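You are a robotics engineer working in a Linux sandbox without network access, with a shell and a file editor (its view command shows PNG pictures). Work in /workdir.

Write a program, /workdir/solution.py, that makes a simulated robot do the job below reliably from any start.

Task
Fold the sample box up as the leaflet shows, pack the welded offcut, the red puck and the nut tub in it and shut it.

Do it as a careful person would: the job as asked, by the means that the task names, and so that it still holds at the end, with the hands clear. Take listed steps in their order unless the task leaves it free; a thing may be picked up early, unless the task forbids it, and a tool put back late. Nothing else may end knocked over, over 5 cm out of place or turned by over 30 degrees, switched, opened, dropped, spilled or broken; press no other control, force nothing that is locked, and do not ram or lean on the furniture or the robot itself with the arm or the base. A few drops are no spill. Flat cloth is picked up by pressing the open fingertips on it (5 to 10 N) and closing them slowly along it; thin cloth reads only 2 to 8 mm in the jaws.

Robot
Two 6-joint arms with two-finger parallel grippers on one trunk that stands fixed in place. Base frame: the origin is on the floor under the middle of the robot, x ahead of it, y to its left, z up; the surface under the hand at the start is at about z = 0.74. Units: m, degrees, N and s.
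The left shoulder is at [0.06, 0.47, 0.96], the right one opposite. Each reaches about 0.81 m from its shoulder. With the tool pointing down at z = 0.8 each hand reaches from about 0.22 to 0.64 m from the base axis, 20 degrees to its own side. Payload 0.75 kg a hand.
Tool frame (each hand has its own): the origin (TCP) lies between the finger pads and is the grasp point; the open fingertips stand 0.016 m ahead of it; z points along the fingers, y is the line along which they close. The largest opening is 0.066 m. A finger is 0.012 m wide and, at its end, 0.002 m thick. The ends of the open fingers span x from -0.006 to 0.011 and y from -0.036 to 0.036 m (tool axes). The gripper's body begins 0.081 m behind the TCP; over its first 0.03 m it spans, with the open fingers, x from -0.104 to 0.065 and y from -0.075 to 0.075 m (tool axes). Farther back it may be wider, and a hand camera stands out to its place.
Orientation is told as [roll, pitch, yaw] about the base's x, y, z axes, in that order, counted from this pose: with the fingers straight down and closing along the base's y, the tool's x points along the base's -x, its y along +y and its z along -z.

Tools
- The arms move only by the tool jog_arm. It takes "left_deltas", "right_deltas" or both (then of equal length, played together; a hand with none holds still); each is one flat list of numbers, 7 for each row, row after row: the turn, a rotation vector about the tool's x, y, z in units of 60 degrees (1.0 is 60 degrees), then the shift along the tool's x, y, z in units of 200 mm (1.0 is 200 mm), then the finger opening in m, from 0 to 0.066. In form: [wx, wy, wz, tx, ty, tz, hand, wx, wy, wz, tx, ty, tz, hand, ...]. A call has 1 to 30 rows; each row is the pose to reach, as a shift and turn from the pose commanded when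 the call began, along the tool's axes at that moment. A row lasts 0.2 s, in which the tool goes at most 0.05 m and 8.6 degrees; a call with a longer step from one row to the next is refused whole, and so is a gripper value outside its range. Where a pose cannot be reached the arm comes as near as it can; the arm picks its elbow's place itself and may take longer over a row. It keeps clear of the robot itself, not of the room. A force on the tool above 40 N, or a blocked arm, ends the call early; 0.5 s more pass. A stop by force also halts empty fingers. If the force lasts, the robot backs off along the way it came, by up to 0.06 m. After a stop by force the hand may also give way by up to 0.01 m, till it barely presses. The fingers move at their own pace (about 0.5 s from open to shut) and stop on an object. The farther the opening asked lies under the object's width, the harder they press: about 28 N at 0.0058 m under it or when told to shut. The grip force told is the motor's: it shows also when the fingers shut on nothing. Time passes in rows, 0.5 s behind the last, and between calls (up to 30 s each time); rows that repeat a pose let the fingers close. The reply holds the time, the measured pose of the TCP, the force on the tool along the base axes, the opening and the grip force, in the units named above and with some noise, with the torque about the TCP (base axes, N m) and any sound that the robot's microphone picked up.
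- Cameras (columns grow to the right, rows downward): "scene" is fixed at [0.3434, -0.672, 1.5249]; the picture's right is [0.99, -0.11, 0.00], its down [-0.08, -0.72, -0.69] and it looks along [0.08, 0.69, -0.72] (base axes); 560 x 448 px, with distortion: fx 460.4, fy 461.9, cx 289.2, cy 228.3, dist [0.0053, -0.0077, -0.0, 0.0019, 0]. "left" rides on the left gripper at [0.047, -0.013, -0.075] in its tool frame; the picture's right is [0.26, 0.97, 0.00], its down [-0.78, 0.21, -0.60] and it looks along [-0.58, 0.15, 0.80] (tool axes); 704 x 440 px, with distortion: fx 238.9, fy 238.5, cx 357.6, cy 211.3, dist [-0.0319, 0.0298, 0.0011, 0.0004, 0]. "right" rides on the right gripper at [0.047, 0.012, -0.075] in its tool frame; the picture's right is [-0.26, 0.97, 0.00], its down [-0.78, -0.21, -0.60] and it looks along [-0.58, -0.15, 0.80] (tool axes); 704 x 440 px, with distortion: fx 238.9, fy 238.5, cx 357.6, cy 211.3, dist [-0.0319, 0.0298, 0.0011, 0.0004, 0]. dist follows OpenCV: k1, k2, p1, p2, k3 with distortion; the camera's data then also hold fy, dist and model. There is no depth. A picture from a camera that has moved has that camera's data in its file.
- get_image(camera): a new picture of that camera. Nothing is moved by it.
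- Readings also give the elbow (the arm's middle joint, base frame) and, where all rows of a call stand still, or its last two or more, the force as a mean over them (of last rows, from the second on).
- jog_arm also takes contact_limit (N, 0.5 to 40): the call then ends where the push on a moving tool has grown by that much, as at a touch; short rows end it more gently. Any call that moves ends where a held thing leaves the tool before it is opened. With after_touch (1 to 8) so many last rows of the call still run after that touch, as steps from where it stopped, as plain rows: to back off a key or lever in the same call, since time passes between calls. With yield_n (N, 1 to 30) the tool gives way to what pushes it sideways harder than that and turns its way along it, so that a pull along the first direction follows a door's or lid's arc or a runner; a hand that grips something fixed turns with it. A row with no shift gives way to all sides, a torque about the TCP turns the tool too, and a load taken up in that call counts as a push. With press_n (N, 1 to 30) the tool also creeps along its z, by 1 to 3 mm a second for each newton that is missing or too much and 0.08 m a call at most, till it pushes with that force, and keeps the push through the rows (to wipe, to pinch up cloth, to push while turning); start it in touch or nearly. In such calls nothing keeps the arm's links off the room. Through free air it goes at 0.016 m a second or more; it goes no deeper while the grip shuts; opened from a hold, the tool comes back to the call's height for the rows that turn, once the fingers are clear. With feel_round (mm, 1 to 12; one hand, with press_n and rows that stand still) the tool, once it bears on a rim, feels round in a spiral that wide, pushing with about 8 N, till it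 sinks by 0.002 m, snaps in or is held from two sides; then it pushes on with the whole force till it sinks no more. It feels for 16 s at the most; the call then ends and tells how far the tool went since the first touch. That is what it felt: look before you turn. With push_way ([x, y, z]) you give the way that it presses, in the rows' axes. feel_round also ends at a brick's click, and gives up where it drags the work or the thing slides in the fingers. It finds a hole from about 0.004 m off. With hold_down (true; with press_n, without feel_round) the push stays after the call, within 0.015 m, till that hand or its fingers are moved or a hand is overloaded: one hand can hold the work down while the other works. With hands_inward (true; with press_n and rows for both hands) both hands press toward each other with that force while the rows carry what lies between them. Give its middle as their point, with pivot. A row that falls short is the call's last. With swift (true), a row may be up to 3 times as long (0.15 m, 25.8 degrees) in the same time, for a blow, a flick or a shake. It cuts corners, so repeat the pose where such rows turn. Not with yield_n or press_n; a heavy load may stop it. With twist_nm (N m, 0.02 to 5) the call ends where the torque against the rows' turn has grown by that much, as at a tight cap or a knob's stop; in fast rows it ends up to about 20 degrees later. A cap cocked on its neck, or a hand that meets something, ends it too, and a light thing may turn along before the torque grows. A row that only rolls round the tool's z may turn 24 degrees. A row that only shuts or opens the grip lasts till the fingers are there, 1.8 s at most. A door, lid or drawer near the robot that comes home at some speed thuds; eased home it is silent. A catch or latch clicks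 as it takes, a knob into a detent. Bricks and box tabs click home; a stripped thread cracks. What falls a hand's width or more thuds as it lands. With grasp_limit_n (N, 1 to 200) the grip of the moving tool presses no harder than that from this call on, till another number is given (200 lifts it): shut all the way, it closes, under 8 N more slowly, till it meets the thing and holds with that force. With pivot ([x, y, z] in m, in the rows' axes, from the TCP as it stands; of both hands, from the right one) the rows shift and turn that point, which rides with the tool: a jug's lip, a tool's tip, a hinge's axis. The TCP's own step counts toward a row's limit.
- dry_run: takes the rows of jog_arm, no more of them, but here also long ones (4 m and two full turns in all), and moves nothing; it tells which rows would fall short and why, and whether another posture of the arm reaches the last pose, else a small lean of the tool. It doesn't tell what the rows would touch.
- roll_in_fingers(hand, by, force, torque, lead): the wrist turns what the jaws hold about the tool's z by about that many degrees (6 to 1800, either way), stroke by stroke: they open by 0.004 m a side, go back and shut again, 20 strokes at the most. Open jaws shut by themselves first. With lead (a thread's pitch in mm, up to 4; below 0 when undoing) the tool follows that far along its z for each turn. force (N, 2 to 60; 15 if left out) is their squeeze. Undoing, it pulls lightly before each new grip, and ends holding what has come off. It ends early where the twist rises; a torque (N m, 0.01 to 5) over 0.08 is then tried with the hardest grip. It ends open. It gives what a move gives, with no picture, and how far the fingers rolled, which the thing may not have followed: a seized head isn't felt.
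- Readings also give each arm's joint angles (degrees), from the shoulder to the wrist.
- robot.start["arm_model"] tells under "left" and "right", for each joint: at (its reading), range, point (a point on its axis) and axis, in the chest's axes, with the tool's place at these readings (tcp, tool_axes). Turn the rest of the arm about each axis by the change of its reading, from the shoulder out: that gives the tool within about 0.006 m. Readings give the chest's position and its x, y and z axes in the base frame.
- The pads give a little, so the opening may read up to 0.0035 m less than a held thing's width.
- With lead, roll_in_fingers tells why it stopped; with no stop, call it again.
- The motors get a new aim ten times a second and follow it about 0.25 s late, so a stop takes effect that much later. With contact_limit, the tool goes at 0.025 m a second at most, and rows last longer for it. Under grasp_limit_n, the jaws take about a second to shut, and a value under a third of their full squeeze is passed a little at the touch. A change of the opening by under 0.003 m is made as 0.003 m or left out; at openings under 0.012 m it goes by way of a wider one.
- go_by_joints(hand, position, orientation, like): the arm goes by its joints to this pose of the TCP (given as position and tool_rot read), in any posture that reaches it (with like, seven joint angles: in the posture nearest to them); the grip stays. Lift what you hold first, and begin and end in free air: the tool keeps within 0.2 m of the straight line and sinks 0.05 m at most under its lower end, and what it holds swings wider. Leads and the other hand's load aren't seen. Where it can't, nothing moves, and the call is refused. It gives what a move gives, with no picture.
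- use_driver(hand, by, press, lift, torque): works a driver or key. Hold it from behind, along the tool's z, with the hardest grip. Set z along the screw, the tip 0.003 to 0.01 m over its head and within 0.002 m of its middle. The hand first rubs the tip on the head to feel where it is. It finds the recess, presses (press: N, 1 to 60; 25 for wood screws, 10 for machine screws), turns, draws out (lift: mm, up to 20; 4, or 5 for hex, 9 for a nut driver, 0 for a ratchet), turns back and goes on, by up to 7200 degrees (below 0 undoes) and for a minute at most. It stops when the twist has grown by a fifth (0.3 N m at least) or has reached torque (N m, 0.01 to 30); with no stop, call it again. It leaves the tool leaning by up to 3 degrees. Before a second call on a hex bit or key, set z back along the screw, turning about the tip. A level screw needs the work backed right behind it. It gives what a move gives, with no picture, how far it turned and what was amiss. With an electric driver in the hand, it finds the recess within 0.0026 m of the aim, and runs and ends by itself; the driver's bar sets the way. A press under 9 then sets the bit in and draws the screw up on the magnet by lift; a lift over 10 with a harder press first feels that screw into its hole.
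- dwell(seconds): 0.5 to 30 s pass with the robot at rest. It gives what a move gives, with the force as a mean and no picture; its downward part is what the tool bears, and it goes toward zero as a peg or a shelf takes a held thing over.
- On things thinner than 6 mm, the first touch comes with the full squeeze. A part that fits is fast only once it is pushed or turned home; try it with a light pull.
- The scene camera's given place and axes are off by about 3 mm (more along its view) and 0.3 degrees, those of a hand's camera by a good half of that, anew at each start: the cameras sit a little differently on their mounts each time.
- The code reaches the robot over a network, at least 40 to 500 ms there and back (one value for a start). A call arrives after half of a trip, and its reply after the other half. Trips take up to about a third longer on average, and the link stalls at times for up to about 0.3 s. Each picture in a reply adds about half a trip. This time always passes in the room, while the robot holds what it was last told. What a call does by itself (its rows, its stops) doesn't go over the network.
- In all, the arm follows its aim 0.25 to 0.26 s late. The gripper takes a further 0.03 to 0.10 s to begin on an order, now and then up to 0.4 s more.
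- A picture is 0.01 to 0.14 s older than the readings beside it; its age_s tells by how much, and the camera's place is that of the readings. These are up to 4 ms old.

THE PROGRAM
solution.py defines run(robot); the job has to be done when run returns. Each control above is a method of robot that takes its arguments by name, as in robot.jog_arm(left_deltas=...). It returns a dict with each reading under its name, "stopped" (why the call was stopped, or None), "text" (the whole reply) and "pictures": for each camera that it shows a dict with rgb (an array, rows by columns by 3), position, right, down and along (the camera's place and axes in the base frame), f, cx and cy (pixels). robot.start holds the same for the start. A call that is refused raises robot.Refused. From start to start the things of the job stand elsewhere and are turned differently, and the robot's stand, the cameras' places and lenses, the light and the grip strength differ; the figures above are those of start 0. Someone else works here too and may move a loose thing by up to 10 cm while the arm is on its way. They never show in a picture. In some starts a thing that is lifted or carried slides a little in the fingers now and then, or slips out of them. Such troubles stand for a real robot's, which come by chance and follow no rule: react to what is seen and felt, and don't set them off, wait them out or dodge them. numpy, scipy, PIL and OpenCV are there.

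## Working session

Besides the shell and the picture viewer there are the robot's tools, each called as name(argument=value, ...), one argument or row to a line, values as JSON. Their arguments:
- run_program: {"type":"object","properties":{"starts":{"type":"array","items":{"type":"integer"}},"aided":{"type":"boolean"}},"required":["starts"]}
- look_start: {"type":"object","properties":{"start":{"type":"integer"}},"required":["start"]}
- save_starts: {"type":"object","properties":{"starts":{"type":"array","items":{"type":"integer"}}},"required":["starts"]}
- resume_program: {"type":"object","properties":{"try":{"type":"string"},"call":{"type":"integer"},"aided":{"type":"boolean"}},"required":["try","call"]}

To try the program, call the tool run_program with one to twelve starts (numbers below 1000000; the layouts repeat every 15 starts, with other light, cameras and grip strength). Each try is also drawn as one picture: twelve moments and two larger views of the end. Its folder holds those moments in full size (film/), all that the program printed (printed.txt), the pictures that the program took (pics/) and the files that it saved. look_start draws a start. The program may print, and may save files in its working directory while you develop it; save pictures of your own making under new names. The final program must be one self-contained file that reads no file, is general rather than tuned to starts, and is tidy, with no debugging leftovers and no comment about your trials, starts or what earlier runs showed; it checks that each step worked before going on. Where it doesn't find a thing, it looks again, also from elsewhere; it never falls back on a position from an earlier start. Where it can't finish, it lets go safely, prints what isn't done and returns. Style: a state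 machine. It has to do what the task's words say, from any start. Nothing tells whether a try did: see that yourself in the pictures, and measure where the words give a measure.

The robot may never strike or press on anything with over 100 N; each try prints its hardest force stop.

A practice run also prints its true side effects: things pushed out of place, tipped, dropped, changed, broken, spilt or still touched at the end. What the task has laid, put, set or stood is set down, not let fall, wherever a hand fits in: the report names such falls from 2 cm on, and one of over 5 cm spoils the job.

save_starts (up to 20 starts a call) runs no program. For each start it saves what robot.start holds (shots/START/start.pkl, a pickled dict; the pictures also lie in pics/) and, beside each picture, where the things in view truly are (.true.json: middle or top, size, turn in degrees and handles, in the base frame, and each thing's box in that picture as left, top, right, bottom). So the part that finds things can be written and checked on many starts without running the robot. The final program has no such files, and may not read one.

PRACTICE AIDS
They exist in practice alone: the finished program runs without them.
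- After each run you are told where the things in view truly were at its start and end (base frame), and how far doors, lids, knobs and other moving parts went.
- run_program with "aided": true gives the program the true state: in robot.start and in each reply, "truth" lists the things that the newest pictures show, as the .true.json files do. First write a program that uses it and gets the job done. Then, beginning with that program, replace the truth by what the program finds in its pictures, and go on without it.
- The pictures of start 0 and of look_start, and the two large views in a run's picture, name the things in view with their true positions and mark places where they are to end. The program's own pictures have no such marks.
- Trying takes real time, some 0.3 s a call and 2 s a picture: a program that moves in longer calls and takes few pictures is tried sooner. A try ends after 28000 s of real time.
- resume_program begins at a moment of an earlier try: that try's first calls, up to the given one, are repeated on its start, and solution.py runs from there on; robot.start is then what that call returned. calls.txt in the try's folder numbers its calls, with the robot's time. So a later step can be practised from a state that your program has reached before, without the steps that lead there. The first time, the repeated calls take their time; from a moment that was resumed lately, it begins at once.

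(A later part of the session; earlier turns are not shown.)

```bash
cd /workdir; cat dev/core.py
```

```text
import cv2
import numpy as np
from scipy.ndimage import map_coordinates
from scipy.optimize import least_squares
from scipy.spatial.transform import Rotation

# Lengths are in millimetres, angles in degrees and forces in newtons throughout.

HANDS = ('left', 'right')
X, Y, Z = np.eye(3)
TABLE = 740.0


def vec(*v):
    return np.array(v, float)


def unit(v):
    return np.asarray(v, float) / np.linalg.norm(v)


def rot(v):
    """Rotation matrix of a rotation vector."""
    return cv2.Rodrigues(np.radians(np.asarray(v, float)))[0]


def rotvec(R):
    return Rotation.from_matrix(R).as_rotvec(degrees=True)


def sin(a):
    return np.sin(np.radians(a))


def cos(a):
    return np.cos(np.radians(a))


def atan2(y, x):
    return np.degrees(np.arctan2(y, x))


def acos(c):
    return np.degrees(np.arccos(np.clip(c, -1, 1)))


def wrap(a):
    return (a + 180) % 360 - 180


def orthonormal(M):
    u, _, vt = np.linalg.svd(np.asarray(M, float))
    return u @ vt


def frame(z, y):
    """Tool axes with the fingers along z, closing as nearly along y as can be."""
    z = unit(z)
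    y = unit(y - z * (z @ y))
    return np.c_[np.cross(y, z), y, z]


# ---------------------------------------------------------------- arm kinematics

SHOULDER = {'left': vec(60, 470, 960), 'right': vec(60, -470, 960)}
JOINT_SIGN = {'left': -1.0, 'right': 1.0}
UPPER_ARM, ELBOW_BEND, FOREARM, WRIST_TO_TCP = np.hypot(300, 60), atan2(60, 300), 300.0, 199.7
FLANGE = np.array([[0, 0, 1.0], [0, 1, 0], [-1, 0, 0]])
FINGERS_DOWN = np.diag([-1.0, 1.0, -1.0])
JOINT_RANGE = np.array([[-175, 175], [-104, 70], [2, 178], [-175, 175], [-105, 126], [-175, 175]])
JOINT_STIFFNESS = 1000 * np.radians(vec(48, 280, 280, 78, 40, 10))   # N mm a degree


def forward(hand, q):
    """TCP, tool axes, and the Jacobian (shift and turn of the TCP for a degree of each joint)."""
    s = JOINT_SIGN[hand]
    waist = rot(Z * s * q[0])
    elbow = SHOULDER[hand] + waist @ rot(Y * (q[1] + ELBOW_BEND)) @ Z * UPPER_ARM
    forearm = waist @ rot(Y * (q[1] + q[2] - 90))
    wrist = elbow + forearm @ X * FOREARM
    rolled = forearm @ rot(X * s * q[3])
    R = rolled @ rot(Y * q[4]) @ rot(X * s * q[5]) @ FLANGE
    p = wrist + WRIST_TO_TCP * R[:, 2]
    axes = np.array([s * Z, waist @ Y, waist @ Y, s * forearm @ X, rolled @ Y, s * R[:, 2]])
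    arms = p - np.array([SHOULDER[hand], SHOULDER[hand], elbow, wrist, wrist, wrist])
    return p, R, np.r_[np.radians(np.cross(axes, arms)).T, axes.T]


def inverse(hand, p, R, near=None):
    s = JOINT_SIGN[hand]
    w = p - WRIST_TO_TCP * R[:, 2] - SHOULDER[hand]
    d = np.linalg.norm(w)
    waist = atan2(w[1], w[0])
    shoulder = atan2(np.hypot(w[0], w[1]), w[2]) - ELBOW_BEND \
        - acos((UPPER_ARM ** 2 + d * d - FOREARM ** 2) / (2 * UPPER_ARM * d))
    elbow = acos((d * d - UPPER_ARM ** 2 - FOREARM ** 2) / (2 * UPPER_ARM * FOREARM)) + ELBOW_BEND
    M = (rot(Z * waist) @ rot(Y * (shoulder + elbow - 90))).T @ R @ FLANGE.T
    q = vec(s * waist, shoulder, elbow, s * atan2(M[1, 0], -M[2, 0]), acos(M[0, 0]), s * atan2(M[0, 1], M[0, 2]))
    flipped = np.r_[q[:3], wrap(q[3] + 180), -q[4], wrap(q[5] + 180)]
    return flipped if near is not None and abs(flipped - near).sum() < abs(q - near).sum() else q


def stretch(hand, p, R):
    """Distance from the shoulder to the wrist."""
    return np.linalg.norm(p - WRIST_TO_TCP * R[:, 2] - SHOULDER[hand])


def servo_lag(q):
    """How far each joint rests from its command: a sag, and half the width of its friction band."""
    reach = UPPER_ARM * sin(q[1] + ELBOW_BEND) + FOREARM * sin(q[1] + q[2])
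    lowering, raising = 0.22, 1.65 + (reach - 380) * 0.005
    return vec(0, (raising + lowering) / 2, 0.42, 0, 0.1, 0), vec(0.08, (raising - lowering) / 2, 0.55, 0.2, 0.25, 0.15)


# ---------------------------------------------------------------- the box

CARD = 3.0


class Panel:
    """A piece of the blank. Box axes: from the middle of the base, y toward the lid, z up from the table."""

    def __init__(self, parent, pivot, axis, outline):
        self.parent, self.axis = parent, np.asarray(axis, float)
        self.pivot = vec(*pivot, CARD / 2)
        self.outline = np.array(outline, float)


def whole(half):
    return half + [(-x, y) for x, y in half[::-1]]


def lay_out_blank():
    panels = {
        'base': Panel(None, (0, 0), Z, whole([(84, -59.2), (84, 59)])),
        'front': Panel('base', (0, -59.2), -X, whole([(84, -59.2), (85.5, -64), (85.5, -96.4)])),
        'top': Panel('front', (0, -96.4), -X, whole([(81.2, -96.4), (81.2, -103.1)])),
        'inner': Panel('top', (0, -103.1), -X, whole([(81.2, -103.1), (78.4, -138), (63, -138), (61.6, -141),
                                                      (30, -141), (28.6, -138)])),
        'back': Panel('base', (0, 59), X, whole([(84, 59), (84, 96)])),
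        'lid': Panel('back', (0, 96), X, whole([(79.7, 96), (79.7, 204)])),
        'flap': Panel('lid', (0, 204), X, whole([(74.5, 204), (63.3, 232.7)])),
    }
    for s in (1, -1):
        def mirrored(points):
            return [(s * x, y) for x, y in points]
        panels['side', s] = Panel('base', (84 * s, 0), -s * Y, mirrored([(84, -56.2), (120.9, -56.2), (120.9, 56.2), (84, 56.2)]))
        panels['front ear', s] = Panel(('side', s), (0, -55.7), -X, mirrored([(87, -56.2), (87, -103), (109, -103), (119, -83), (119, -56.2)]))
        panels['back ear', s] = Panel(('side', s), (0, 55.7), X, mirrored([(87, 56.2), (87, 100.1), (109, 100.1), (119, 80.2), (119, 56.2)]))
        panels['wing', s] = Panel('lid', (79.5 * s, 0), -s * Y, mirrored([(79.7, 197.5), (108.4, 186.5), (108.4, 134.6), (102.8, 122.9), (96.9, 113.7),
                                                                          (91.2, 107.7), (85.2, 103.8), (79.7, 102.7)]))
    return panels


PANELS = lay_out_blank()
NAMES = list(PANELS)
HINGES = NAMES[1:]


def chain(name):
    return [] if name == 'base' else chain(PANELS[name].parent) + [name]


def place_panels(angles, origin=np.zeros(3), axes=np.eye(3)):
    """Rotation and shift that take each panel from the flat blank to its place."""
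    placed = {'base': (axes, origin)}
    for name in HINGES:
        panel = PANELS[name]
        R, t = placed[panel.parent]
        turn = rot(panel.axis * angles.get(name, 0.0))
        placed[name] = (R @ turn, t + R @ (panel.pivot - turn @ panel.pivot))
    return placed


def inside(outline, points):
    a, b = outline, np.roll(outline, -1, 0)
    x, y = points[:, :1], points[:, 1:2]
    crossing = a[:, 0] + (y - a[:, 1]) * (b[:, 0] - a[:, 0]) / (b[:, 1] - a[:, 1] + 1e-12)
    return (((a[:, 1] > y) != (b[:, 1] > y)) & (x < crossing)).sum(1) % 2 == 1


def sample_edges(step=4.0):
    """Points along the panels' edges: panel number, place on the blank, outward normal, and whether it is a crease."""
    rows = []
    for number, panel in enumerate(PANELS.values()):
        for a, b in zip(panel.outline, np.roll(panel.outline, -1, 0)):
            length = np.linalg.norm(b - a)
            if length < 8:
                continue
            normal = vec(b[1] - a[1], a[0] - b[0]) / length
            if inside(panel.outline, ((a + b) / 2 + normal)[None])[0]:
                normal = -normal
            for share in np.linspace(2.5 / length, 1 - 2.5 / length, max(2, int(length / step))):
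                point = a + (b - a) * share
                crease = any(inside(other.outline, (point + 0.5 * normal)[None])[0] for other in PANELS.values())
                rows.append((number, *point, CARD / 2, *normal, 0, crease))
    rows = np.array(rows)
    return rows[:, 0].astype(int), rows[:, 1:4], rows[:, 4:7], rows[:, 7] > 0


EDGE_PANEL, EDGE_POINT, EDGE_NORMAL, EDGE_IS_CREASE = sample_edges()


def cast(placed, eye, targets):
    """For each ray from the eye to a target and each panel: at what share of the way the ray meets it (inf if never)."""
    hits = np.full((len(targets), len(NAMES)), np.inf)
    for number, name in enumerate(NAMES):
        R, t = placed[name]
        start = (eye - t) @ R
        ways = (targets - eye) @ R
        for level in (CARD, 0.0) if start[2] < CARD / 2 else (0.0, CARD):
            share = (level - start[2]) / (ways[:, 2] + 1e-12)
            met = (share > 0) & inside(PANELS[name].outline, start[:2] + share[:, None] * ways[:, :2])
            hits[met, number] = share[met]
    return hits


# ---------------------------------------------------------------- cameras

MOUNT = {
    'left': (vec(47, -12.5, -75), orthonormal([[0.2574, -0.7752, -0.5769], [0.9663, 0.2064, 0.1537], [0, -0.597, 0.8022]])),
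    'right': (vec(47, 12.5, -75), orthonormal([[-0.2554, -0.7753, -0.5777], [0.9668, -0.2052, -0.152], [0, -0.5973, 0.802]])),
}
TIP = vec(3.5, 0, 16.4)   # middle of the closed fingertips, in tool axes


class View:
    """A picture, with the lens and the place of its camera."""

    def __init__(self, picture):
        self.rgb = np.asarray(picture['rgb'], np.float32)
        self.eye = 1000 * np.array(picture['position'], float)
        self.axes = orthonormal(np.array([picture['right'], picture['down'], picture['along']]).T)
        self.K = np.array([[picture['f'], 0, picture['cx']], [0, picture.get('fy', picture['f']), picture['cy']], [0, 0, 1.0]])
        self.dist = np.array(picture.get('dist', np.zeros(5)), float)

    def project(self, points):
        c = (points - self.eye) @ self.axes
        depth = np.maximum(c[..., 2], 0.1)
        x, y = c[..., 0] / depth, c[..., 1] / depth
        k1, k2, p1, p2, k3 = self.dist
        r2 = np.minimum(x * x + y * y, 6)
        gain = 1 + r2 * (k1 + r2 * (k2 + r2 * k3))
        u = x * gain + 2 * p1 * x * y + p2 * (r2 + 2 * x * x)
        v = y * gain + p1 * (r2 + 2 * y * y) + 2 * p2 * x * y
        return np.stack([self.K[0, 0] * u + self.K[0, 2], self.K[1, 1] * v + self.K[1, 2]], -1)

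    def rays(self, pixels):
        flat = cv2.undistortPointsIter(np.asarray(pixels, float).reshape(-1, 1, 2), self.K, self.dist, None, None, (3, 30, 1e-9))
        return np.c_[flat.reshape(-1, 2), np.ones(len(flat))] @ self.axes.T

    def on_level(self, pixels, z):
        rays = self.rays(pixels)
        return self.eye + rays * ((z - self.eye[2]) / rays[:, 2])[:, None]

    def colours(self, pixels):
        at = [pixels[..., 1], pixels[..., 0]]
        return np.stack([map_coordinates(self.rgb[..., k], at, order=1) for k in range(3)], -1)

    def normals(self, points, along, outward):
        """Pixels of points on edges, and the edges' outward normals in the picture."""
        pixels = self.project(points)
        tangent = self.project(points + 0.1 * along) - pixels
        normal = np.c_[tangent[:, 1], -tangent[:, 0]] / (np.linalg.norm(tangent, axis=1)[:, None] + 1e-9)
        return pixels, normal * np.sign(((self.project(points + 0.1 * outward) - pixels) * normal).sum(1))[:, None]

    def find_steps(self, pixels, normals, reach, accept):
        """How far along each normal the nearest strong step in colour lies that `accept` allows (nan if none)."""
        half = 5
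        offsets = np.arange(-np.ceil(reach.max()) - half / 2, np.ceil(reach.max()) + half / 2 + 0.1, 0.5)
        across = np.c_[normals[:, 1], -normals[:, 0]][:, None]
        line = pixels[:, None] + offsets[None, :, None] * normals[:, None]
        colour = sum(self.colours(line + k * across) for k in (-1, 0, 1)) / 3
        within, beyond = colour[:, :-2 * half], colour[:, 2 * half:]
        middle = offsets[half:-half]
        strength = np.linalg.norm(colour[:, half + 2:2 - half] - colour[:, half - 2:-half - 2], axis=-1)
        peak = np.zeros(strength.shape, bool)
        peak[:, 1:-1] = (strength[:, 1:-1] >= strength[:, :-2]) & (strength[:, 1:-1] >= strength[:, 2:])
        allowed = peak & accept(within, beyond) & (abs(middle) <= reach[:, None]) & (strength > 7)
        score = np.where(allowed, np.minimum(strength, 40) * (1.3 - abs(middle) / reach[:, None]), 0)
        best, rows = np.clip(score.argmax(1), 1, len(middle) - 2), np.arange(len(pixels))
        a, b, c = (strength[rows, best + k] for k in (-1, 0, 1))
        found = middle[best] + 0.25 * (a - c) / np.minimum(a - 2 * b + c, -1e-6)
        return np.where(score.max(1) > 0, found, np.nan)


def is_dark(c):
    return c.max(-1) < 62


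def is_card(c):
    r, g, b = c[..., 0], c[..., 1], c[..., 2]
    return (r > 1.05 * g) & (r < 1.5 * g) & (b < 0.9 * g) & (b > 0.45 * g) & (r > 55)


def is_green(c):
    return (c[..., 1] > 1.17 * c[..., 0]) & (c[..., 1] > c[..., 2]) & (c[..., 1] > 30)


def finger_lines(opening):
    """Points, directions and outward sides of the edges that the hand's camera sees of its fingers."""
    rows = []
    for s in (1, -1):
        gap = opening / 2
        rows += [(x, s * gap, 16.5, *X, *Z) for x in np.linspace(0, 7, 8)]
        rows += [(-1.35 - 0.359 * d, s * (gap + 0.098 * d), 16.56 - d, 0.359, -0.098 * s, 1, *-X) for d in np.linspace(3, 42, 14)]
        rows += [(8.23 + 0.213 * d, s * (gap + 2.76 + 0.395 * d), 16.56 - d, 0.213, 0.395 * s, -1, *X) for d in np.linspace(3, 25, 12)]
    rows = np.array(rows)
    return rows[:, :3], rows[:, 3:6], rows[:, 6:]


def calibrate_mount(hand, picture, opening):
    """Where the camera sits on the hand, told by the outline of the open fingers."""
    view = View(picture)
    points, along, outward = finger_lines(opening)

    def seat(x):
        view.eye, view.axes = MOUNT[hand][0] + x[:3], rot(x[3:]) @ MOUNT[hand][1]

    x = np.zeros(6)
    for reach, scale in ((11, 3), (4, 1), (2, 0.3)):
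        seat(x)
        pixels, normals = view.normals(points, along, outward)
        steps = view.find_steps(pixels, normals, np.full(len(points), reach),
                                lambda a, b: (a.max(-1) < 80) & (b.max(-1) > a.max(-1) + 25))
        seen = np.isfinite(steps)

        def misfit(x):
            seat(x)
            return np.r_[(((view.project(points) - pixels) * normals).sum(1) - steps)[seen], 0.2 * x[:3], 3 * x[3:]]
        x = least_squares(misfit, x, loss='soft_l1', f_scale=scale).x
    seat(x)
    return view.eye, view.axes


# ---------------------------------------------------------------- what is known of the box and the arms

POSE, ANGLES = slice(0, 6), slice(6, 6 + len(HINGES))
ARM = {'left': slice(21, 30), 'right': slice(30, 39)}
SCENE, JITTER, STATE_SIZE = slice(39, 45), slice(45, 51), 51
SLOT = {name: ANGLES.start + k for k, name in enumerate(HINGES)}


class Belief:
    """Gaussian estimate of the box's pose, its hinge angles, the arms' joint offsets and the scene camera's seat."""

    def __init__(self):
        self.x = np.zeros(STATE_SIZE)
        self.x[2] = TABLE
        spread = np.full(STATE_SIZE, 0.02)
        spread[SCENE] = [4, 4, 4, 0.35, 0.35, 0.35]
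        for hand in HANDS:
            spread[ARM[hand]] = [0.8, 0.8, 0.8, 2, 1.5, 2.5, 3, 3, 3]
        self.cov = np.diag(spread ** 2)
        self.mount = dict(MOUNT)

    def copy(self):
        other = Belief()
        other.x, other.cov, other.mount = self.x.copy(), self.cov.copy(), self.mount
< truncated lines 360-404 >
...:], R, jacobian

    def joints(self, hand, p, R, near=None):
        offsets = self.x[ARM[hand]]
        return inverse(hand, p - offsets[6:], R, near) - offsets[:6]

    def seat(self, view, camera, given):
        """Put the view's camera where the estimate has it. Returns how it shifts and turns with the state."""
        change = np.zeros((6, STATE_SIZE))
        if camera == 'scene':
            view.eye, view.axes = given[0] + self.x[SCENE][:3], rot(self.x[SCENE][3:]) @ given[1]
            change[:, SCENE] = np.eye(6)
            return change
        p, R, jacobian = self.tool(camera, given)
        arm = R @ self.mount[camera][0]
        view.eye, view.axes = p + arm + self.x[JITTER][:3], rot(self.x[JITTER][3:]) @ R @ self.mount[camera][1]
        jacobian[:3] += np.radians(np.cross(jacobian[3:].T, arm)).T
        change[:, ARM[camera]] = np.c_[jacobian, np.eye(6)[:, :3]]
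        change[:, JITTER] = np.eye(6)
        return change

    def edges(self, view, camera_change):
        """The box's edges that the view should show: pixels, normals, their change with the state, and whether card lies behind."""
        placed = self.placed()
        R = np.array([placed[name][0] for name in NAMES])[EDGE_PANEL]
        t = np.array([placed[name][1] for name in NAMES])[EDGE_PANEL]
        points = np.einsum('nij,nj->ni', R, EDGE_POINT) + t
        outward, up = np.einsum('nij,nj->ni', R, EDGE_NORMAL), R[:, :, 2]
        along = np.cross(up, outward)
        _, normals = view.normals(points, along, outward)
        lean = ((view.project(points + up) - view.project(points)) * normals).sum(1)
        points = points + up * np.sign(lean)[:, None] * CARD / 2
        pixels = view.project(points)
        gradient = np.stack([((view.project(points + 0.05 * e) - pixels) * normals).sum(1) / 0.05 for e in np.eye(3)], 1)
        scale = np.linalg.norm(gradient, axis=1) + 1e-9
        height, width = view.rgb.shape[:2]
        shown = (pixels.min(1) > 5) & (pixels[:, 0] < width - 6) & (pixels[:, 1] < height - 6) \
            & ((points - view.eye) @ view.axes[:, 2] > 25)
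        sideways = gradient / scale[:, None] ** 2
        distance = np.linalg.norm(points - view.eye, axis=1)
        shown &= (1 - cast(placed, view.eye, points + 0.5 * sideways).min(1)) * distance < 2.5
        behind = np.minimum(cast(placed, view.eye, points + 1.5 * sideways).min(1), cast(placed, view.eye, points + 4 * sideways).min(1))
        on_card = np.isfinite(behind)
        shown &= ~on_card | ((behind - 1) * distance > 5)

        def turning(pivot):
            return np.radians(np.cross(points - pivot, gradient))
        change = -np.c_[gradient, turning(view.eye)] @ camera_change
        change[:, POSE] += np.c_[gradient, turning(self.origin)]
        for name in HINGES:
            R, t = placed[name]
            moved = np.isin(EDGE_PANEL, [k for k, other in enumerate(NAMES) if name in chain(other)])
            change[:, SLOT[name]] = moved * (turning(R @ PANELS[name].pivot + t) @ (R @ PANELS[name].axis))
        return np.nonzero(shown)[0], pixels[shown], normals[shown], change[shown], on_card[shown]

    def absorb(self, view, camera, given):
        """Fit the estimate to the edges in a view. Returns the edge points that fit, and those that were looked for."""
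        self.reset(JITTER, 0, [0.4, 0.4, 0.4, 0.06, 0.06, 0.06])
        prior, information = self.x.copy(), np.linalg.inv(self.cov)
        fitting = index = np.zeros(0, int)
        for limit, tolerance in ((30, 6), (18, 3), (10, 1.5), (5, 0.8), (3, 0.5), (2, 0.4)):
            index, pixels, normals, change, on_card = self.edges(view, self.seat(view, camera, given))
            if len(index) < 8:
                break
            reach = np.clip(3 * np.sqrt(((change @ self.cov) * change).sum(1)), 2, limit)
            steps = view.find_steps(pixels, normals, reach, lambda a, b: is_card(a) & np.where(
                on_card[:, None], is_card(b), ~is_card(b) & (is_green(b) | ~is_dark(b))))
            seen = np.isfinite(steps)
            H, steps, noise = change[seen], steps[seen], np.where(on_card[seen], 2.5, 1.0) * (0.6 + tolerance)
            update = np.zeros(STATE_SIZE)
            for easing in (3, 1.5, 1, 1):
                weight = 1 / (1 + ((steps - H @ update) / (tolerance * easing)) ** 2) / noise ** 2
                total = information + H.T @ (weight[:, None] * H)
                update = np.linalg.solve(total, H.T @ (weight * steps) + information @ (prior - self.x))
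            self.x += update
            fitting = index[seen][abs(steps - H @ update) < 1]
        else:
            self.cov = np.linalg.inv(total)
        self.seat(view, camera, given)
        return fitting, index


# ---------------------------------------------------------------- moving the arms

OPEN = 66.0
MOST_LEAD = vec(3, 0.7, 0.7, 1.5, 1.5, 1)


class Trouble(Exception):
    """A move or a step did not go as planned."""


class Aim:
    """What a hand is to do: its TCP, tool axes, finger opening, and the force it puts on what it touches."""

    def __init__(self, p, R, opening, push=(0, 0, 0)):
        self.p, self.R, self.opening, self.push = np.asarray(p, float), R, opening, np.asarray(push, float)

    @staticmethod
    def tip(point, R, opening, finger=0, push=(0, 0, 0)):
        """With the end of one finger (+1 or -1), or the middle between both (0), at a point."""
        return Aim(point - R @ (TIP + Y * finger * opening / 2), R, opening, push)

    def fingertip(self, finger=0):
        return self.p + self.R @ (TIP + Y * finger * self.opening / 2)

    def but(self, shift=(0, 0, 0), opening=None, push=None):
        return Aim(self.p + shift, self.R, self.opening if opening is None else opening, self.push if push is None else push)

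    def toward(self, other, share):
        def mix(a, b):
            return a + (b - a) * share
        return Aim(mix(self.p, other.p), self.R @ rot(share * rotvec(self.R.T @ other.R)),
                   mix(self.opening, other.opening), mix(self.push, other.push))


class Arm:
    def __init__(self, hand, reply):
        self.hand = hand
        self.read(reply)
        self.wanted = self.q.copy()                    # joint readings aimed at
        self.sent = self.q - servo_lag(self.q)[0]      # joint angles of the last command
        self.way = np.zeros(6)                         # which way each joint last went
        self.aimed_opening, self.push = min(self.opening, OPEN), np.zeros(3)
        self.resting = self.q.copy()                   # `wanted`, without the part that makes the push
        self.lead = np.zeros(6)                        # added to the command to overcome a load

    def read(self, reply):
        hand = self.hand
        R = Rotation.from_euler('xyz', reply[hand + '_tool_rot'], degrees=True).as_matrix() @ FINGERS_DOWN
        self.q = inverse(hand, 1000 * np.array(reply[hand + '_position']), R, np.delete(reply[hand + '_joint angles'], 2))
        self.opening, self.grip = 1000 * reply[hand + '_opening'], reply[hand + '_grasp_force']
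        self.force = np.array(reply[hand + '_force'])

    def rows(self, belief, aims):
        """jog_arm rows for the aims, led so as to make up for the joints' sag and friction."""
        start, axes, _ = forward(self.hand, self.sent)
        rows = []
        for aim in aims:
            self.resting = q = belief.joints(self.hand, aim.p, aim.R, self.resting)
            q = q + forward(self.hand, q)[2][:3].T @ aim.push / np.radians(1) / JOINT_STIFFNESS
            self.way = np.clip(self.way + (q - self.wanted) / 0.15, -1, 1)
            sag, band = servo_lag(q)
            self.wanted, self.sent = q, q + self.lead - sag + band * self.way * max(0, 1 - np.linalg.norm(aim.push) / 14)
            self.aimed_opening, self.push = aim.opening, aim.push
            p, R, _ = forward(self.hand, self.sent)
            rows += [*rotvec(axes.T @ R) / 60, *(p - start) @ axes / 200, np.clip(aim.opening, 0, OPEN) / 1000]
        return [float(v) for v in rows]

    def settle(self):
        """In free air the readings tell where the command really lies."""
        sag, band = servo_lag(self.q)
        middle = self.q - sag
        self.sent = np.where(abs(self.way) > 0.99, middle + band * self.way,
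                             np.clip(self.sent, middle - 1.3 * band, middle + 1.3 * band))
        self.wanted = self.q.copy()

    def lean_in(self, gain=0.9):
        """Lead the command by what a load has held the joints back."""
        self.lead = np.clip(self.lead + gain * (self.resting - self.q), -MOST_LEAD, MOST_LEAD)

    def halt(self):
        self.sent, self.wanted, self.resting = self.q.copy(), self.q.copy(), self.q.copy()
        self.way, self.push, self.lead = np.zeros(6), np.zeros(3), np.zeros(6)


class Body:
    """The robot: moves its hands to aims given in true places, and keeps the belief up to date with its pictures."""

    def __init__(self, robot):
        self.robot = robot
        self.arms = {hand: Arm(hand, robot.start) for hand in HANDS}
        self.belief = Belief()

    def call(self, control, **arguments):
        reply = getattr(self.robot, control)(**arguments)
        if 'left_position' in reply:
            for arm in self.arms.values():
                arm.read(reply)
        return reply

    def aim(self, hand):
        arm = self.arms[hand]
        return Aim(*self.belief.tool(hand, arm.resting)[:2], arm.aimed_opening, arm.push)

    def actual(self, hand):
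        arm = self.arms[hand]
        return Aim(*self.belief.tool(hand, arm.q)[:2], arm.opening)

    def move(self, paths, step=25.0, turn=6.0, stay=0, free=False, **options):
        """Take each hand through its list of aims (of equal length), at most `step` mm and `turn` degrees a row."""
        paths = {hand: [self.aim(hand)] + list(path) for hand, path in paths.items()}
        if free:
            for hand in paths:
                self.arms[hand].lead = np.zeros(6)
        aims = {hand: [] for hand in paths}
        for k in range(1, len(next(iter(paths.values())))):
            pairs = {hand: (path[k - 1], path[k]) for hand, path in paths.items()}
            count = int(np.ceil(max(max(np.linalg.norm(b.p - a.p) / step, np.linalg.norm(rotvec(a.R.T @ b.R)) / turn,
                                        np.linalg.norm(b.push - a.push) / 4, 0.5) for a, b in pairs.values()) - 1e-6))
            for hand, (a, b) in pairs.items():
                aims[hand] += [a.toward(b, (i + 1) / count) for i in range(count)]
        for hand, row in aims.items():
            row += row[-1:] * stay
            for aim in row:
                if not reachable(hand, aim):
                    raise Trouble(f'the {hand} hand cannot reach {aim.p.round()}')
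        for first in range(0, len(row), 30):
            deltas = {hand + '_deltas': self.arms[hand].rows(self.belief, aims[hand][first:first + 30]) for hand in aims}
            reply = self.call('jog_arm', **deltas, **options)
            if reply['stopped']:
                for arm in self.arms.values():
                    arm.halt()
                raise Trouble(reply['stopped'])
        if free:
            for hand in aims:
                self.arms[hand].settle()
        return reply

    def miss(self, hand):
        return np.linalg.norm(self.actual(hand).p - self.aim(hand).p)

    def reach(self, goals, within=1.5, **options):
        """Move through free air, and correct until the hands are there."""
        for _ in range(3):
            self.move({hand: [goal] for hand, goal in goals.items()}, free=True, **options)
            goals = {hand: goal for hand, goal in goals.items() if self.miss(hand) > within}
            if not goals:
                break

    def shove(self, paths, **options):
        """Move against a light load, making up after each leg for how far the hands were held back."""
        for legs in zip(*paths.values()):
            self.move(dict(zip(paths, legs)), **options)
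            for hand in paths:
                self.arms[hand].lean_in()

    def picture(self, camera):
        return self.call('get_image', camera=camera)['pictures'][camera]

    def look(self, camera):
        view = View(self.picture(camera))
        given = (view.eye, view.axes) if camera == 'scene' else self.arms[camera].q
        view.fitting, view.sought = self.belief.absorb(view, camera, given)
        return view


def reachable(hand, aim, margin=0.0):
    q = inverse(hand, aim.p, aim.R)
    return stretch(hand, aim.p, aim.R) < 600 - margin \
        and bool(((q > JOINT_RANGE[:, 0] + 2 + margin / 2) & (q < JOINT_RANGE[:, 1] - 2 - margin / 2)).all())


# ---------------------------------------------------------------- room for the hands

def hand_spheres(hand, aim):
    """The gripper and wrist, without the fingertips, as rows of centre and radius."""
    gap = aim.opening / 2
    rows = [(0, s * (gap + out), z, r) for s in (1, -1) for out, z, r in ((13, -30, 13), (21, -57, 19))]
    rows += [(0, y, -97, 22) for y in (-55, -28, 0, 28, 55)]
    rows += [(-84, 0, -104, 29), (-48, 0, -115, 24), (48, MOUNT[hand][0][1], -86, 19),
             (0, 0, -135, 36), (0, 0, -170, 36), (0, 0, -200, 40)]
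    rows = np.array(rows, float)
    return np.c_[aim.p + rows[:, :3] @ aim.R.T, rows[:, 3]]


def gap_between(spheres, others):
    distance = np.linalg.norm(spheres[:, None, :3] - others[None, :, :3], axis=-1)
    return (distance - spheres[:, None, 3] - others[None, :, 3]).min()


def freedom(hand, aim, obstacles=None):
    """The least of the margins, in mm, that an aim leaves to the arm's limits, the table, the robot's plate and obstacles."""
    q = inverse(hand, aim.p, aim.R)
    spheres = hand_spheres(hand, aim)
    centres, radii = spheres[:, :3], spheres[:, 3]
    to_plate = np.hypot(np.maximum(centres[:, 0] - 177, 0), np.maximum(centres[:, 2] - 830, 0)) - radii
    margins = [588 - stretch(hand, aim.p, aim.R), 2 * (np.minimum(q - JOINT_RANGE[:, 0], JOINT_RANGE[:, 1] - q).min() - 8),
               2 * (q[4] - 8), to_plate.min() - 22, 3 * ((centres[:, 2] - radii).min() - TABLE - 6)]
    if obstacles is not None and len(obstacles):
        margins.append(2 * gap_between(spheres, obstacles))
    return min(margins)


def tool_axes(across, lean=0.0, roll=0.0, flip=1):
    """Fingers that close along the level direction `across`, with the wrist first leaned along
    Z x across by `lean` and then rolled toward `across` by `roll`. Finger `flip` is on the side of `across`."""
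    along = np.cross(Z, across)
    return rot(along * roll) @ frame(-Z * cos(lean) - along * sin(lean), flip * across)


def touch(point, R, opening, finger=0, push=(0, 0, 0)):
    """The aim that brings the lowest corner of a fingertip down on a point."""
    corners = np.array([(x, y * s, 0) for x in (-4.8, 4.8) for y in (0, 2.6) for s in ([finger] if finger else [1, -1])]) @ R.T
    return Aim.tip(point - Z * corners[:, 2].min(), R, opening, finger, push)
```

```bash
cd /workdir; sed -n 356,408p dev/core.py; echo ------; cat dev/steps.py
```

```text
    def copy(self):
        other = Belief()
        other.x, other.cov, other.mount = self.x.copy(), self.cov.copy(), self.mount
        return other

    def reset(self, index, value, spread):
        index = np.arange(STATE_SIZE)[index]
        self.x[index], self.cov[index], self.cov[:, index] = value, 0, 0
        self.cov[index, index] = np.square(spread)

    def loosen(self, shift, turn):
        """Allow for the box having slid on the table."""
        self.cov[[0, 1, 5], [0, 1, 5]] += vec(shift, shift, turn) ** 2

    def expect(self, name, angle, spread):
        self.reset(SLOT[name], angle, spread)

    def angle(self, name):
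        return self.x[SLOT[name]]

    def spread(self, name):
        return np.sqrt(self.cov[SLOT[name], SLOT[name]])

    @property
    def angles(self):
        return dict(zip(HINGES, self.x[ANGLES]))

    @property
    def origin(self):
        return self.x[:3].copy()

    @property
    def axes(self):
        return rot(vec(self.x[3], self.x[4], 0)) @ rot(Z * self.x[5])

    def to_world(self, point):
        return self.origin + np.asarray(point, float) @ self.axes.T

    def to_box(self, point):
        return (point - self.origin) @ self.axes

    def placed(self):
        return place_panels(self.angles, self.origin, self.axes)

    def tool(self, hand, q):
        offsets = self.x[ARM[hand]]
        p, R, jacobian = forward(hand, q + offsets[:6])
        return p + offsets[6:], R, jacobian

    def joints(self, hand, p, R, near=None):
        offsets = self.x[ARM[hand]]
        return inverse(hand, p - offsets[6:], R, near) - offsets[:6]
------
from core import *
import itertools

# ---------------------------------------------------------------- skills

PRESS = 19.0      # holds the card down whichever way the joints' friction acts
FOLD_LIMIT = 135.0
LEVEL = -1.0      # the roll at which one fingertip is on the card and the other just over the table


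def surface_points(number, spacing=22):
    grid = np.mgrid[-121:121:spacing, -141:233:spacing].reshape(2, -1).T
    grid = grid[inside(PANELS[NAMES[number]].outline, grid)]
    return np.r_[np.c_[grid, np.full(len(grid), CARD / 2)], EDGE_POINT[EDGE_PANEL == number][::4]]


SURFACE = {name: surface_points(number) for number, name in enumerate(NAMES)}


def other(hand):
    return 'left' if hand == 'right' else 'right'


def rest_angle(folded_to):
    """Where a crease comes to rest after being folded so far."""
    return max(0.0, 0.66 * folded_to - 13)


def parked(hand):
    side = np.sign(SHOULDER[hand][1])
    return Aim([330, side * 330, 980], rot(Z * -side * 30) @ FINGERS_DOWN, OPEN)


class Straddle:
    """Folding a flap up with one hand: one finger pins the panel that the flap is hinged to, and the
    other takes the flap's edge along by friction while the hand rolls about the pinning fingertip."""

    def __init__(self, hand, hinge, outward, length, lean, flip):
        self.hand, self.hinge, self.outward, self.length, self.lean, self.flip = hand, hinge, outward, length, lean, flip
        self.inset = min(61.5 - length, 25)

    def aim(self, belief, roll, opening, lift=0.0, push=PRESS):
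        R = tool_axes(belief.axes @ self.outward, self.lean, -roll, self.flip)
        pin = belief.to_world(self.hinge - self.outward * self.inset + Z * (CARD + lift))
        return touch(pin, R, opening, -self.flip, -Z * push)

    def edge(self, angle):
        """The flap's lower outer corner, from the pinning fingertip: outward and up."""
        return vec(self.inset + self.length * cos(angle) + 1.5 * sin(angle), self.length * sin(angle) - 1.5 - 1.5 * cos(angle))

    def grip(self, angle, depth):
        """Roll and opening that have the edge so far up the outer finger."""
        edge = self.edge(angle)
        roll = np.clip(atan2(edge[1], edge[0]) - np.degrees(np.arcsin(min(1, depth / np.linalg.norm(edge)))), LEVEL, 45)
        return roll, edge @ [cos(roll), sin(roll)] - 0.1 * (edge @ [-sin(roll), cos(roll)])

    def stroke(self, belief, start, end):
        depth = min(self.edge(start)[1] + CARD, 17)
        grips = [self.grip(angle, depth) for angle in np.linspace(start, end, int((end - start) / 7) + 2)]
        return [self.aim(belief, roll, opening - squeeze) for (roll, opening), squeeze in zip(grips, np.linspace(4, 8, len(grips)))]

    def outline(self, belief, most):
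        return [self.aim(belief, LEVEL, OPEN, 45), self.aim(belief, LEVEL, OPEN), self.aim(belief, most / 2, 50), self.aim(belief, most, 45), self.aim(belief, most, 3)]


class Hands(Body):
    """What the hands can do with the box."""

    def __init__(self, robot):
        super().__init__(robot)
        self.surroundings = np.zeros((0, 4))

    def box_points(self, angles=None):
        placed = place_panels({**self.belief.angles, **(angles or {})}, self.belief.origin, self.belief.axes)
        points = np.concatenate([SURFACE[name] @ R.T + t for name, (R, t) in placed.items()])
        return np.c_[points, np.full(len(points), CARD / 2)]

    def room(self, hand, aims, obstacles=None):
        obstacles = np.r_[self.surroundings, self.box_points() if obstacles is None else obstacles]
        return min(freedom(hand, aim, obstacles) for aim in aims)

    def travel(self, goals, height=None):
        """Take the hands through free air to the goals: up, across by their joints, and down."""
        height = height or self.box_points()[:, 2].max() + 35
        paths = {}
        for hand, goal in goals.items():
            start = self.aim(hand).but(push=np.zeros(3))
            ends = [within_reach(hand, aim.but(Z * max(0, height - min(aim.fingertip(1)[2], aim.fingertip(-1)[2])))) for aim in (start, goal)]
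            a, b = (inverse(hand, aim.p, aim.R) for aim in ends)
            paths[hand] = [ends[0]]
            for share in np.linspace(0, 1, 7)[1:]:
                R = forward(hand, a + (b - a) * share)[1]
                paths[hand].append(within_reach(hand, Aim(ends[0].p + (ends[1].p - ends[0].p) * share, R, goal.opening)))
            paths[hand].append(goal)
        self.move(paths, step=40, turn=8, stay=1, free=True, grasp_limit_n=200)

    def park(self, *hands):
        goals = {hand: parked(hand) for hand in hands if np.linalg.norm(self.aim(hand).p - parked(hand).p) > 20}
        if goals:
            self.travel(goals)

    def let_up(self, hand, lift=0.0):
        """Take a press off, and the fingers up by `lift`."""
        eased = self.aim(hand).but(push=np.zeros(3))
        self.move({hand: [eased, within_reach(hand, eased.but(Z * lift))]}, step=15, free=lift > 10, stay=1)

    def plan_straddle(self, hinge, outward, length, span, most=45):
        along = np.cross(Z, outward)
        obstacles = self.box_points()
        options = []
        for hand, shift, lean, flip in itertools.product(HANDS, (-span, 0, span), (0, -10, 10, -18, 18, -25, 25), (1, -1)):
            fold = Straddle(hand, hinge + along * shift, outward, length, lean, flip)
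            room = self.room(hand, fold.outline(self.belief, most), obstacles)
            options.append((min(room, 30) - 0.6 * abs(lean) - 0.1 * abs(shift), room, fold))
        _, room, fold = max((o for o in options if o[1] > 0), key=lambda o: o[0], default=(0, 0, None))
        return fold

    def pin(self, fold):
        hand, belief = fold.hand, self.belief
        self.park(other(hand))
        self.travel({hand: fold.aim(belief, LEVEL, OPEN, 45, 0)})
        self.look(hand)
        self.reach({hand: fold.aim(belief, LEVEL, OPEN, 8, 0)}, step=15)
        self.look(hand)
        self.move({hand: [fold.aim(belief, LEVEL, OPEN, 0, 0), fold.aim(belief, LEVEL, OPEN)]}, step=4, stay=1)
        belief.loosen(1, 0.5)
        self.look(hand)

    def stroke(self, fold, start, end, finish=False):
        hand, belief = fold.hand, self.belief
        path = fold.stroke(belief, start, end)
        self.move({hand: path[:1]}, turn=4, step=5, stay=3, grasp_limit_n=12)
        if finish:
            path += [fold.aim(belief, 45, 3).but(belief.axes @ fold.outward * fold.inset * 0.5)]
        self.move({hand: path}, turn=4, step=5, stay=2)
        self.report('stroke', hand)
        roll = fold.grip(end, 0)[0]
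        back = max(LEVEL, fold.grip(rest_angle(end), 17)[0])
        self.move({hand: [fold.aim(belief, min(roll, 40), OPEN), fold.aim(belief, back, OPEN)]}, turn=4, step=5, stay=1)

    def pin_aims(self, hand, spot):
        """The ways in which a hand's closed fingers can press on a spot of the card, each with its cost."""
        point = self.belief.to_world(spot + Z * CARD)
        for lean, swing, spin in itertools.product((0, 15, 25, 35, 45), (0, -30, 30, -60, 60), (0, -45, 45)):
            if lean or not swing:
                R = leaning(hand, point, lean, swing) @ rot(Z * spin)
                yield 0.25 * lean + 0.05 * abs(swing) + 0.05 * abs(spin), touch(point, R, 0, push=-Z * PRESS)

    def plan_pin(self, hand, spots, obstacles):
        options = [(min(self.room(hand, [aim, aim.but(Z * 45)], obstacles), 30) - cost, aim)
                   for spot in spots for cost, aim in self.pin_aims(hand, spot)]
        return max(options, key=lambda o: o[0])

    def approach(self, hand, aim, height):
        """Bring a hand over an aim and look; returns the aim, moved along with what the look has corrected."""
        before = self.belief.copy()
        self.travel({hand: within_reach(hand, aim.but(Z * height, push=np.zeros(3)))})
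        self.look(hand)
        return follow(aim, before, self.belief)

    def press(self, hand, aim):
        aim = self.approach(hand, aim, 45)
        eased = aim.but(push=np.zeros(3))
        self.reach({hand: eased.but(Z * 7)}, within=2.5, step=15)
        self.move({hand: [eased, aim]}, step=4, stay=1)
        self.report('pressed', hand)

    def pinch_aims(self, hand, spot, normal):
        """The ways in which a hand can take an upright panel between its fingers, each with its cost."""
        for lean, flip in itertools.product((0, -12, 12, -24, 24, -36, 36), (1, -1)):
            yield 0.3 * abs(lean), touch(self.belief.to_world(spot), tool_axes(self.belief.axes @ normal, lean, 0, flip), 0)

    def pinch(self, hand, aim, opening=45):
        aim = self.approach(hand, aim.but(opening=opening), 50)
        self.reach({hand: aim}, within=2, step=15)
        self.move({hand: [aim.but(opening=0)]}, stay=1)
        self.report('pinched', hand)

    def swing(self, aim, name, angles, share):
        """The aims that carry a pinched point round a hinge, away from the panel that is pinned flat."""
        pivot, axis = self.belief.to_world(PANELS[name].pivot), self.belief.axes @ PANELS[name].axis
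        return [Aim(pivot + rot(axis * angle) @ (aim.p - pivot), rot(axis * angle * share) @ aim.R, aim.opening) for angle in angles]

    def tilted_points(self, name, angle):
        pivot, axis = self.belief.to_world(PANELS[name].pivot), self.belief.axes @ PANELS[name].axis
        points = self.box_points()
        tilted = pivot + (points[:, :3] - pivot) @ rot(axis * angle).T
        return np.r_[points, np.c_[tilted, points[:, 3]][tilted[:, 2] > TABLE]]

    def ear_point(self, name, angle):
        """Where the middle of the closed fingers is, level with an ear's top edge, when they push the ear to an angle."""
        R, t = place_panels({**self.belief.angles, name: angle}, self.belief.origin, self.belief.axes)[name]
        pivot = PANELS[name].pivot
        return R @ vec(name[1] * 116, pivot[1] + np.sign(pivot[1]) * 29, -9) + t

    def ear_path(self, hand, name, angles, lean):
        R = leaning(hand, self.ear_point(name, 70), lean)
        return [Aim.tip(self.ear_point(name, angle) + R[:, 2] * 19, R, 0) for angle in angles]

    def plan_ear(self, hand, name):
        obstacles = self.box_points({name: 60})
        return max((5, 10, 15, 20, 25, 30, 35), key=lambda lean: min(self.room(hand, self.ear_path(hand, name, (-15, 70, 150), lean), obstacles), 25) - 0.5 * lean)

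    def fold_ear(self, hand, name):
        belief = self.belief
        lean = self.plan_ear(hand, name)
        start = belief.angle(name) - 16
        self.travel({hand: self.ear_path(hand, name, [start], lean)[0].but(Z * 40)})
        self.look(hand)
        self.reach({hand: self.ear_path(hand, name, [start], lean)[0]}, within=3, step=15)
        self.report(f'ear lean {lean}', hand, True)
        for first, last in ((start, 70), (70, 125), (125, 150)):
            self.shove({hand: [self.ear_path(hand, name, np.linspace(first, last, 5)[1:], lean)]}, step=8)
            self.report('pushed', hand)
        self.move({hand: [self.ear_path(hand, name, [120], lean)[0], self.ear_path(hand, name, [110], lean)[0].but(Z * 45)]}, step=12, free=True)
        belief.expect(name, 72, 8)
        belief.expect(PANELS[name].parent, belief.angle(PANELS[name].parent), 4)
        self.look(hand)
        self.report('ear', hand, True)


def follow(aim, before, after):
    """The aim that lies to the box now as it did before."""
    return Aim(after.to_world(before.to_box(aim.p)), after.axes @ before.axes.T @ aim.R, aim.opening, aim.push)


def leaning(hand, point, lean, swing=0.0):
    """Tool axes with the wrist leaned from over a point toward the shoulder, or `swing` beside that way."""
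    way = point - SHOULDER[hand]
    return rot(Z * (atan2(way[1], way[0]) + swing)) @ rot(-Y * lean) @ FINGERS_DOWN


def within_reach(hand, aim):
    """The aim, drawn toward the shoulder if it lies too far from it."""
    excess = stretch(hand, aim.p, aim.R) - 592
    return aim.but(unit(SHOULDER[hand] - (aim.p - WRIST_TO_TCP * aim.R[:, 2])) * excess) if excess > 0 else aim
```

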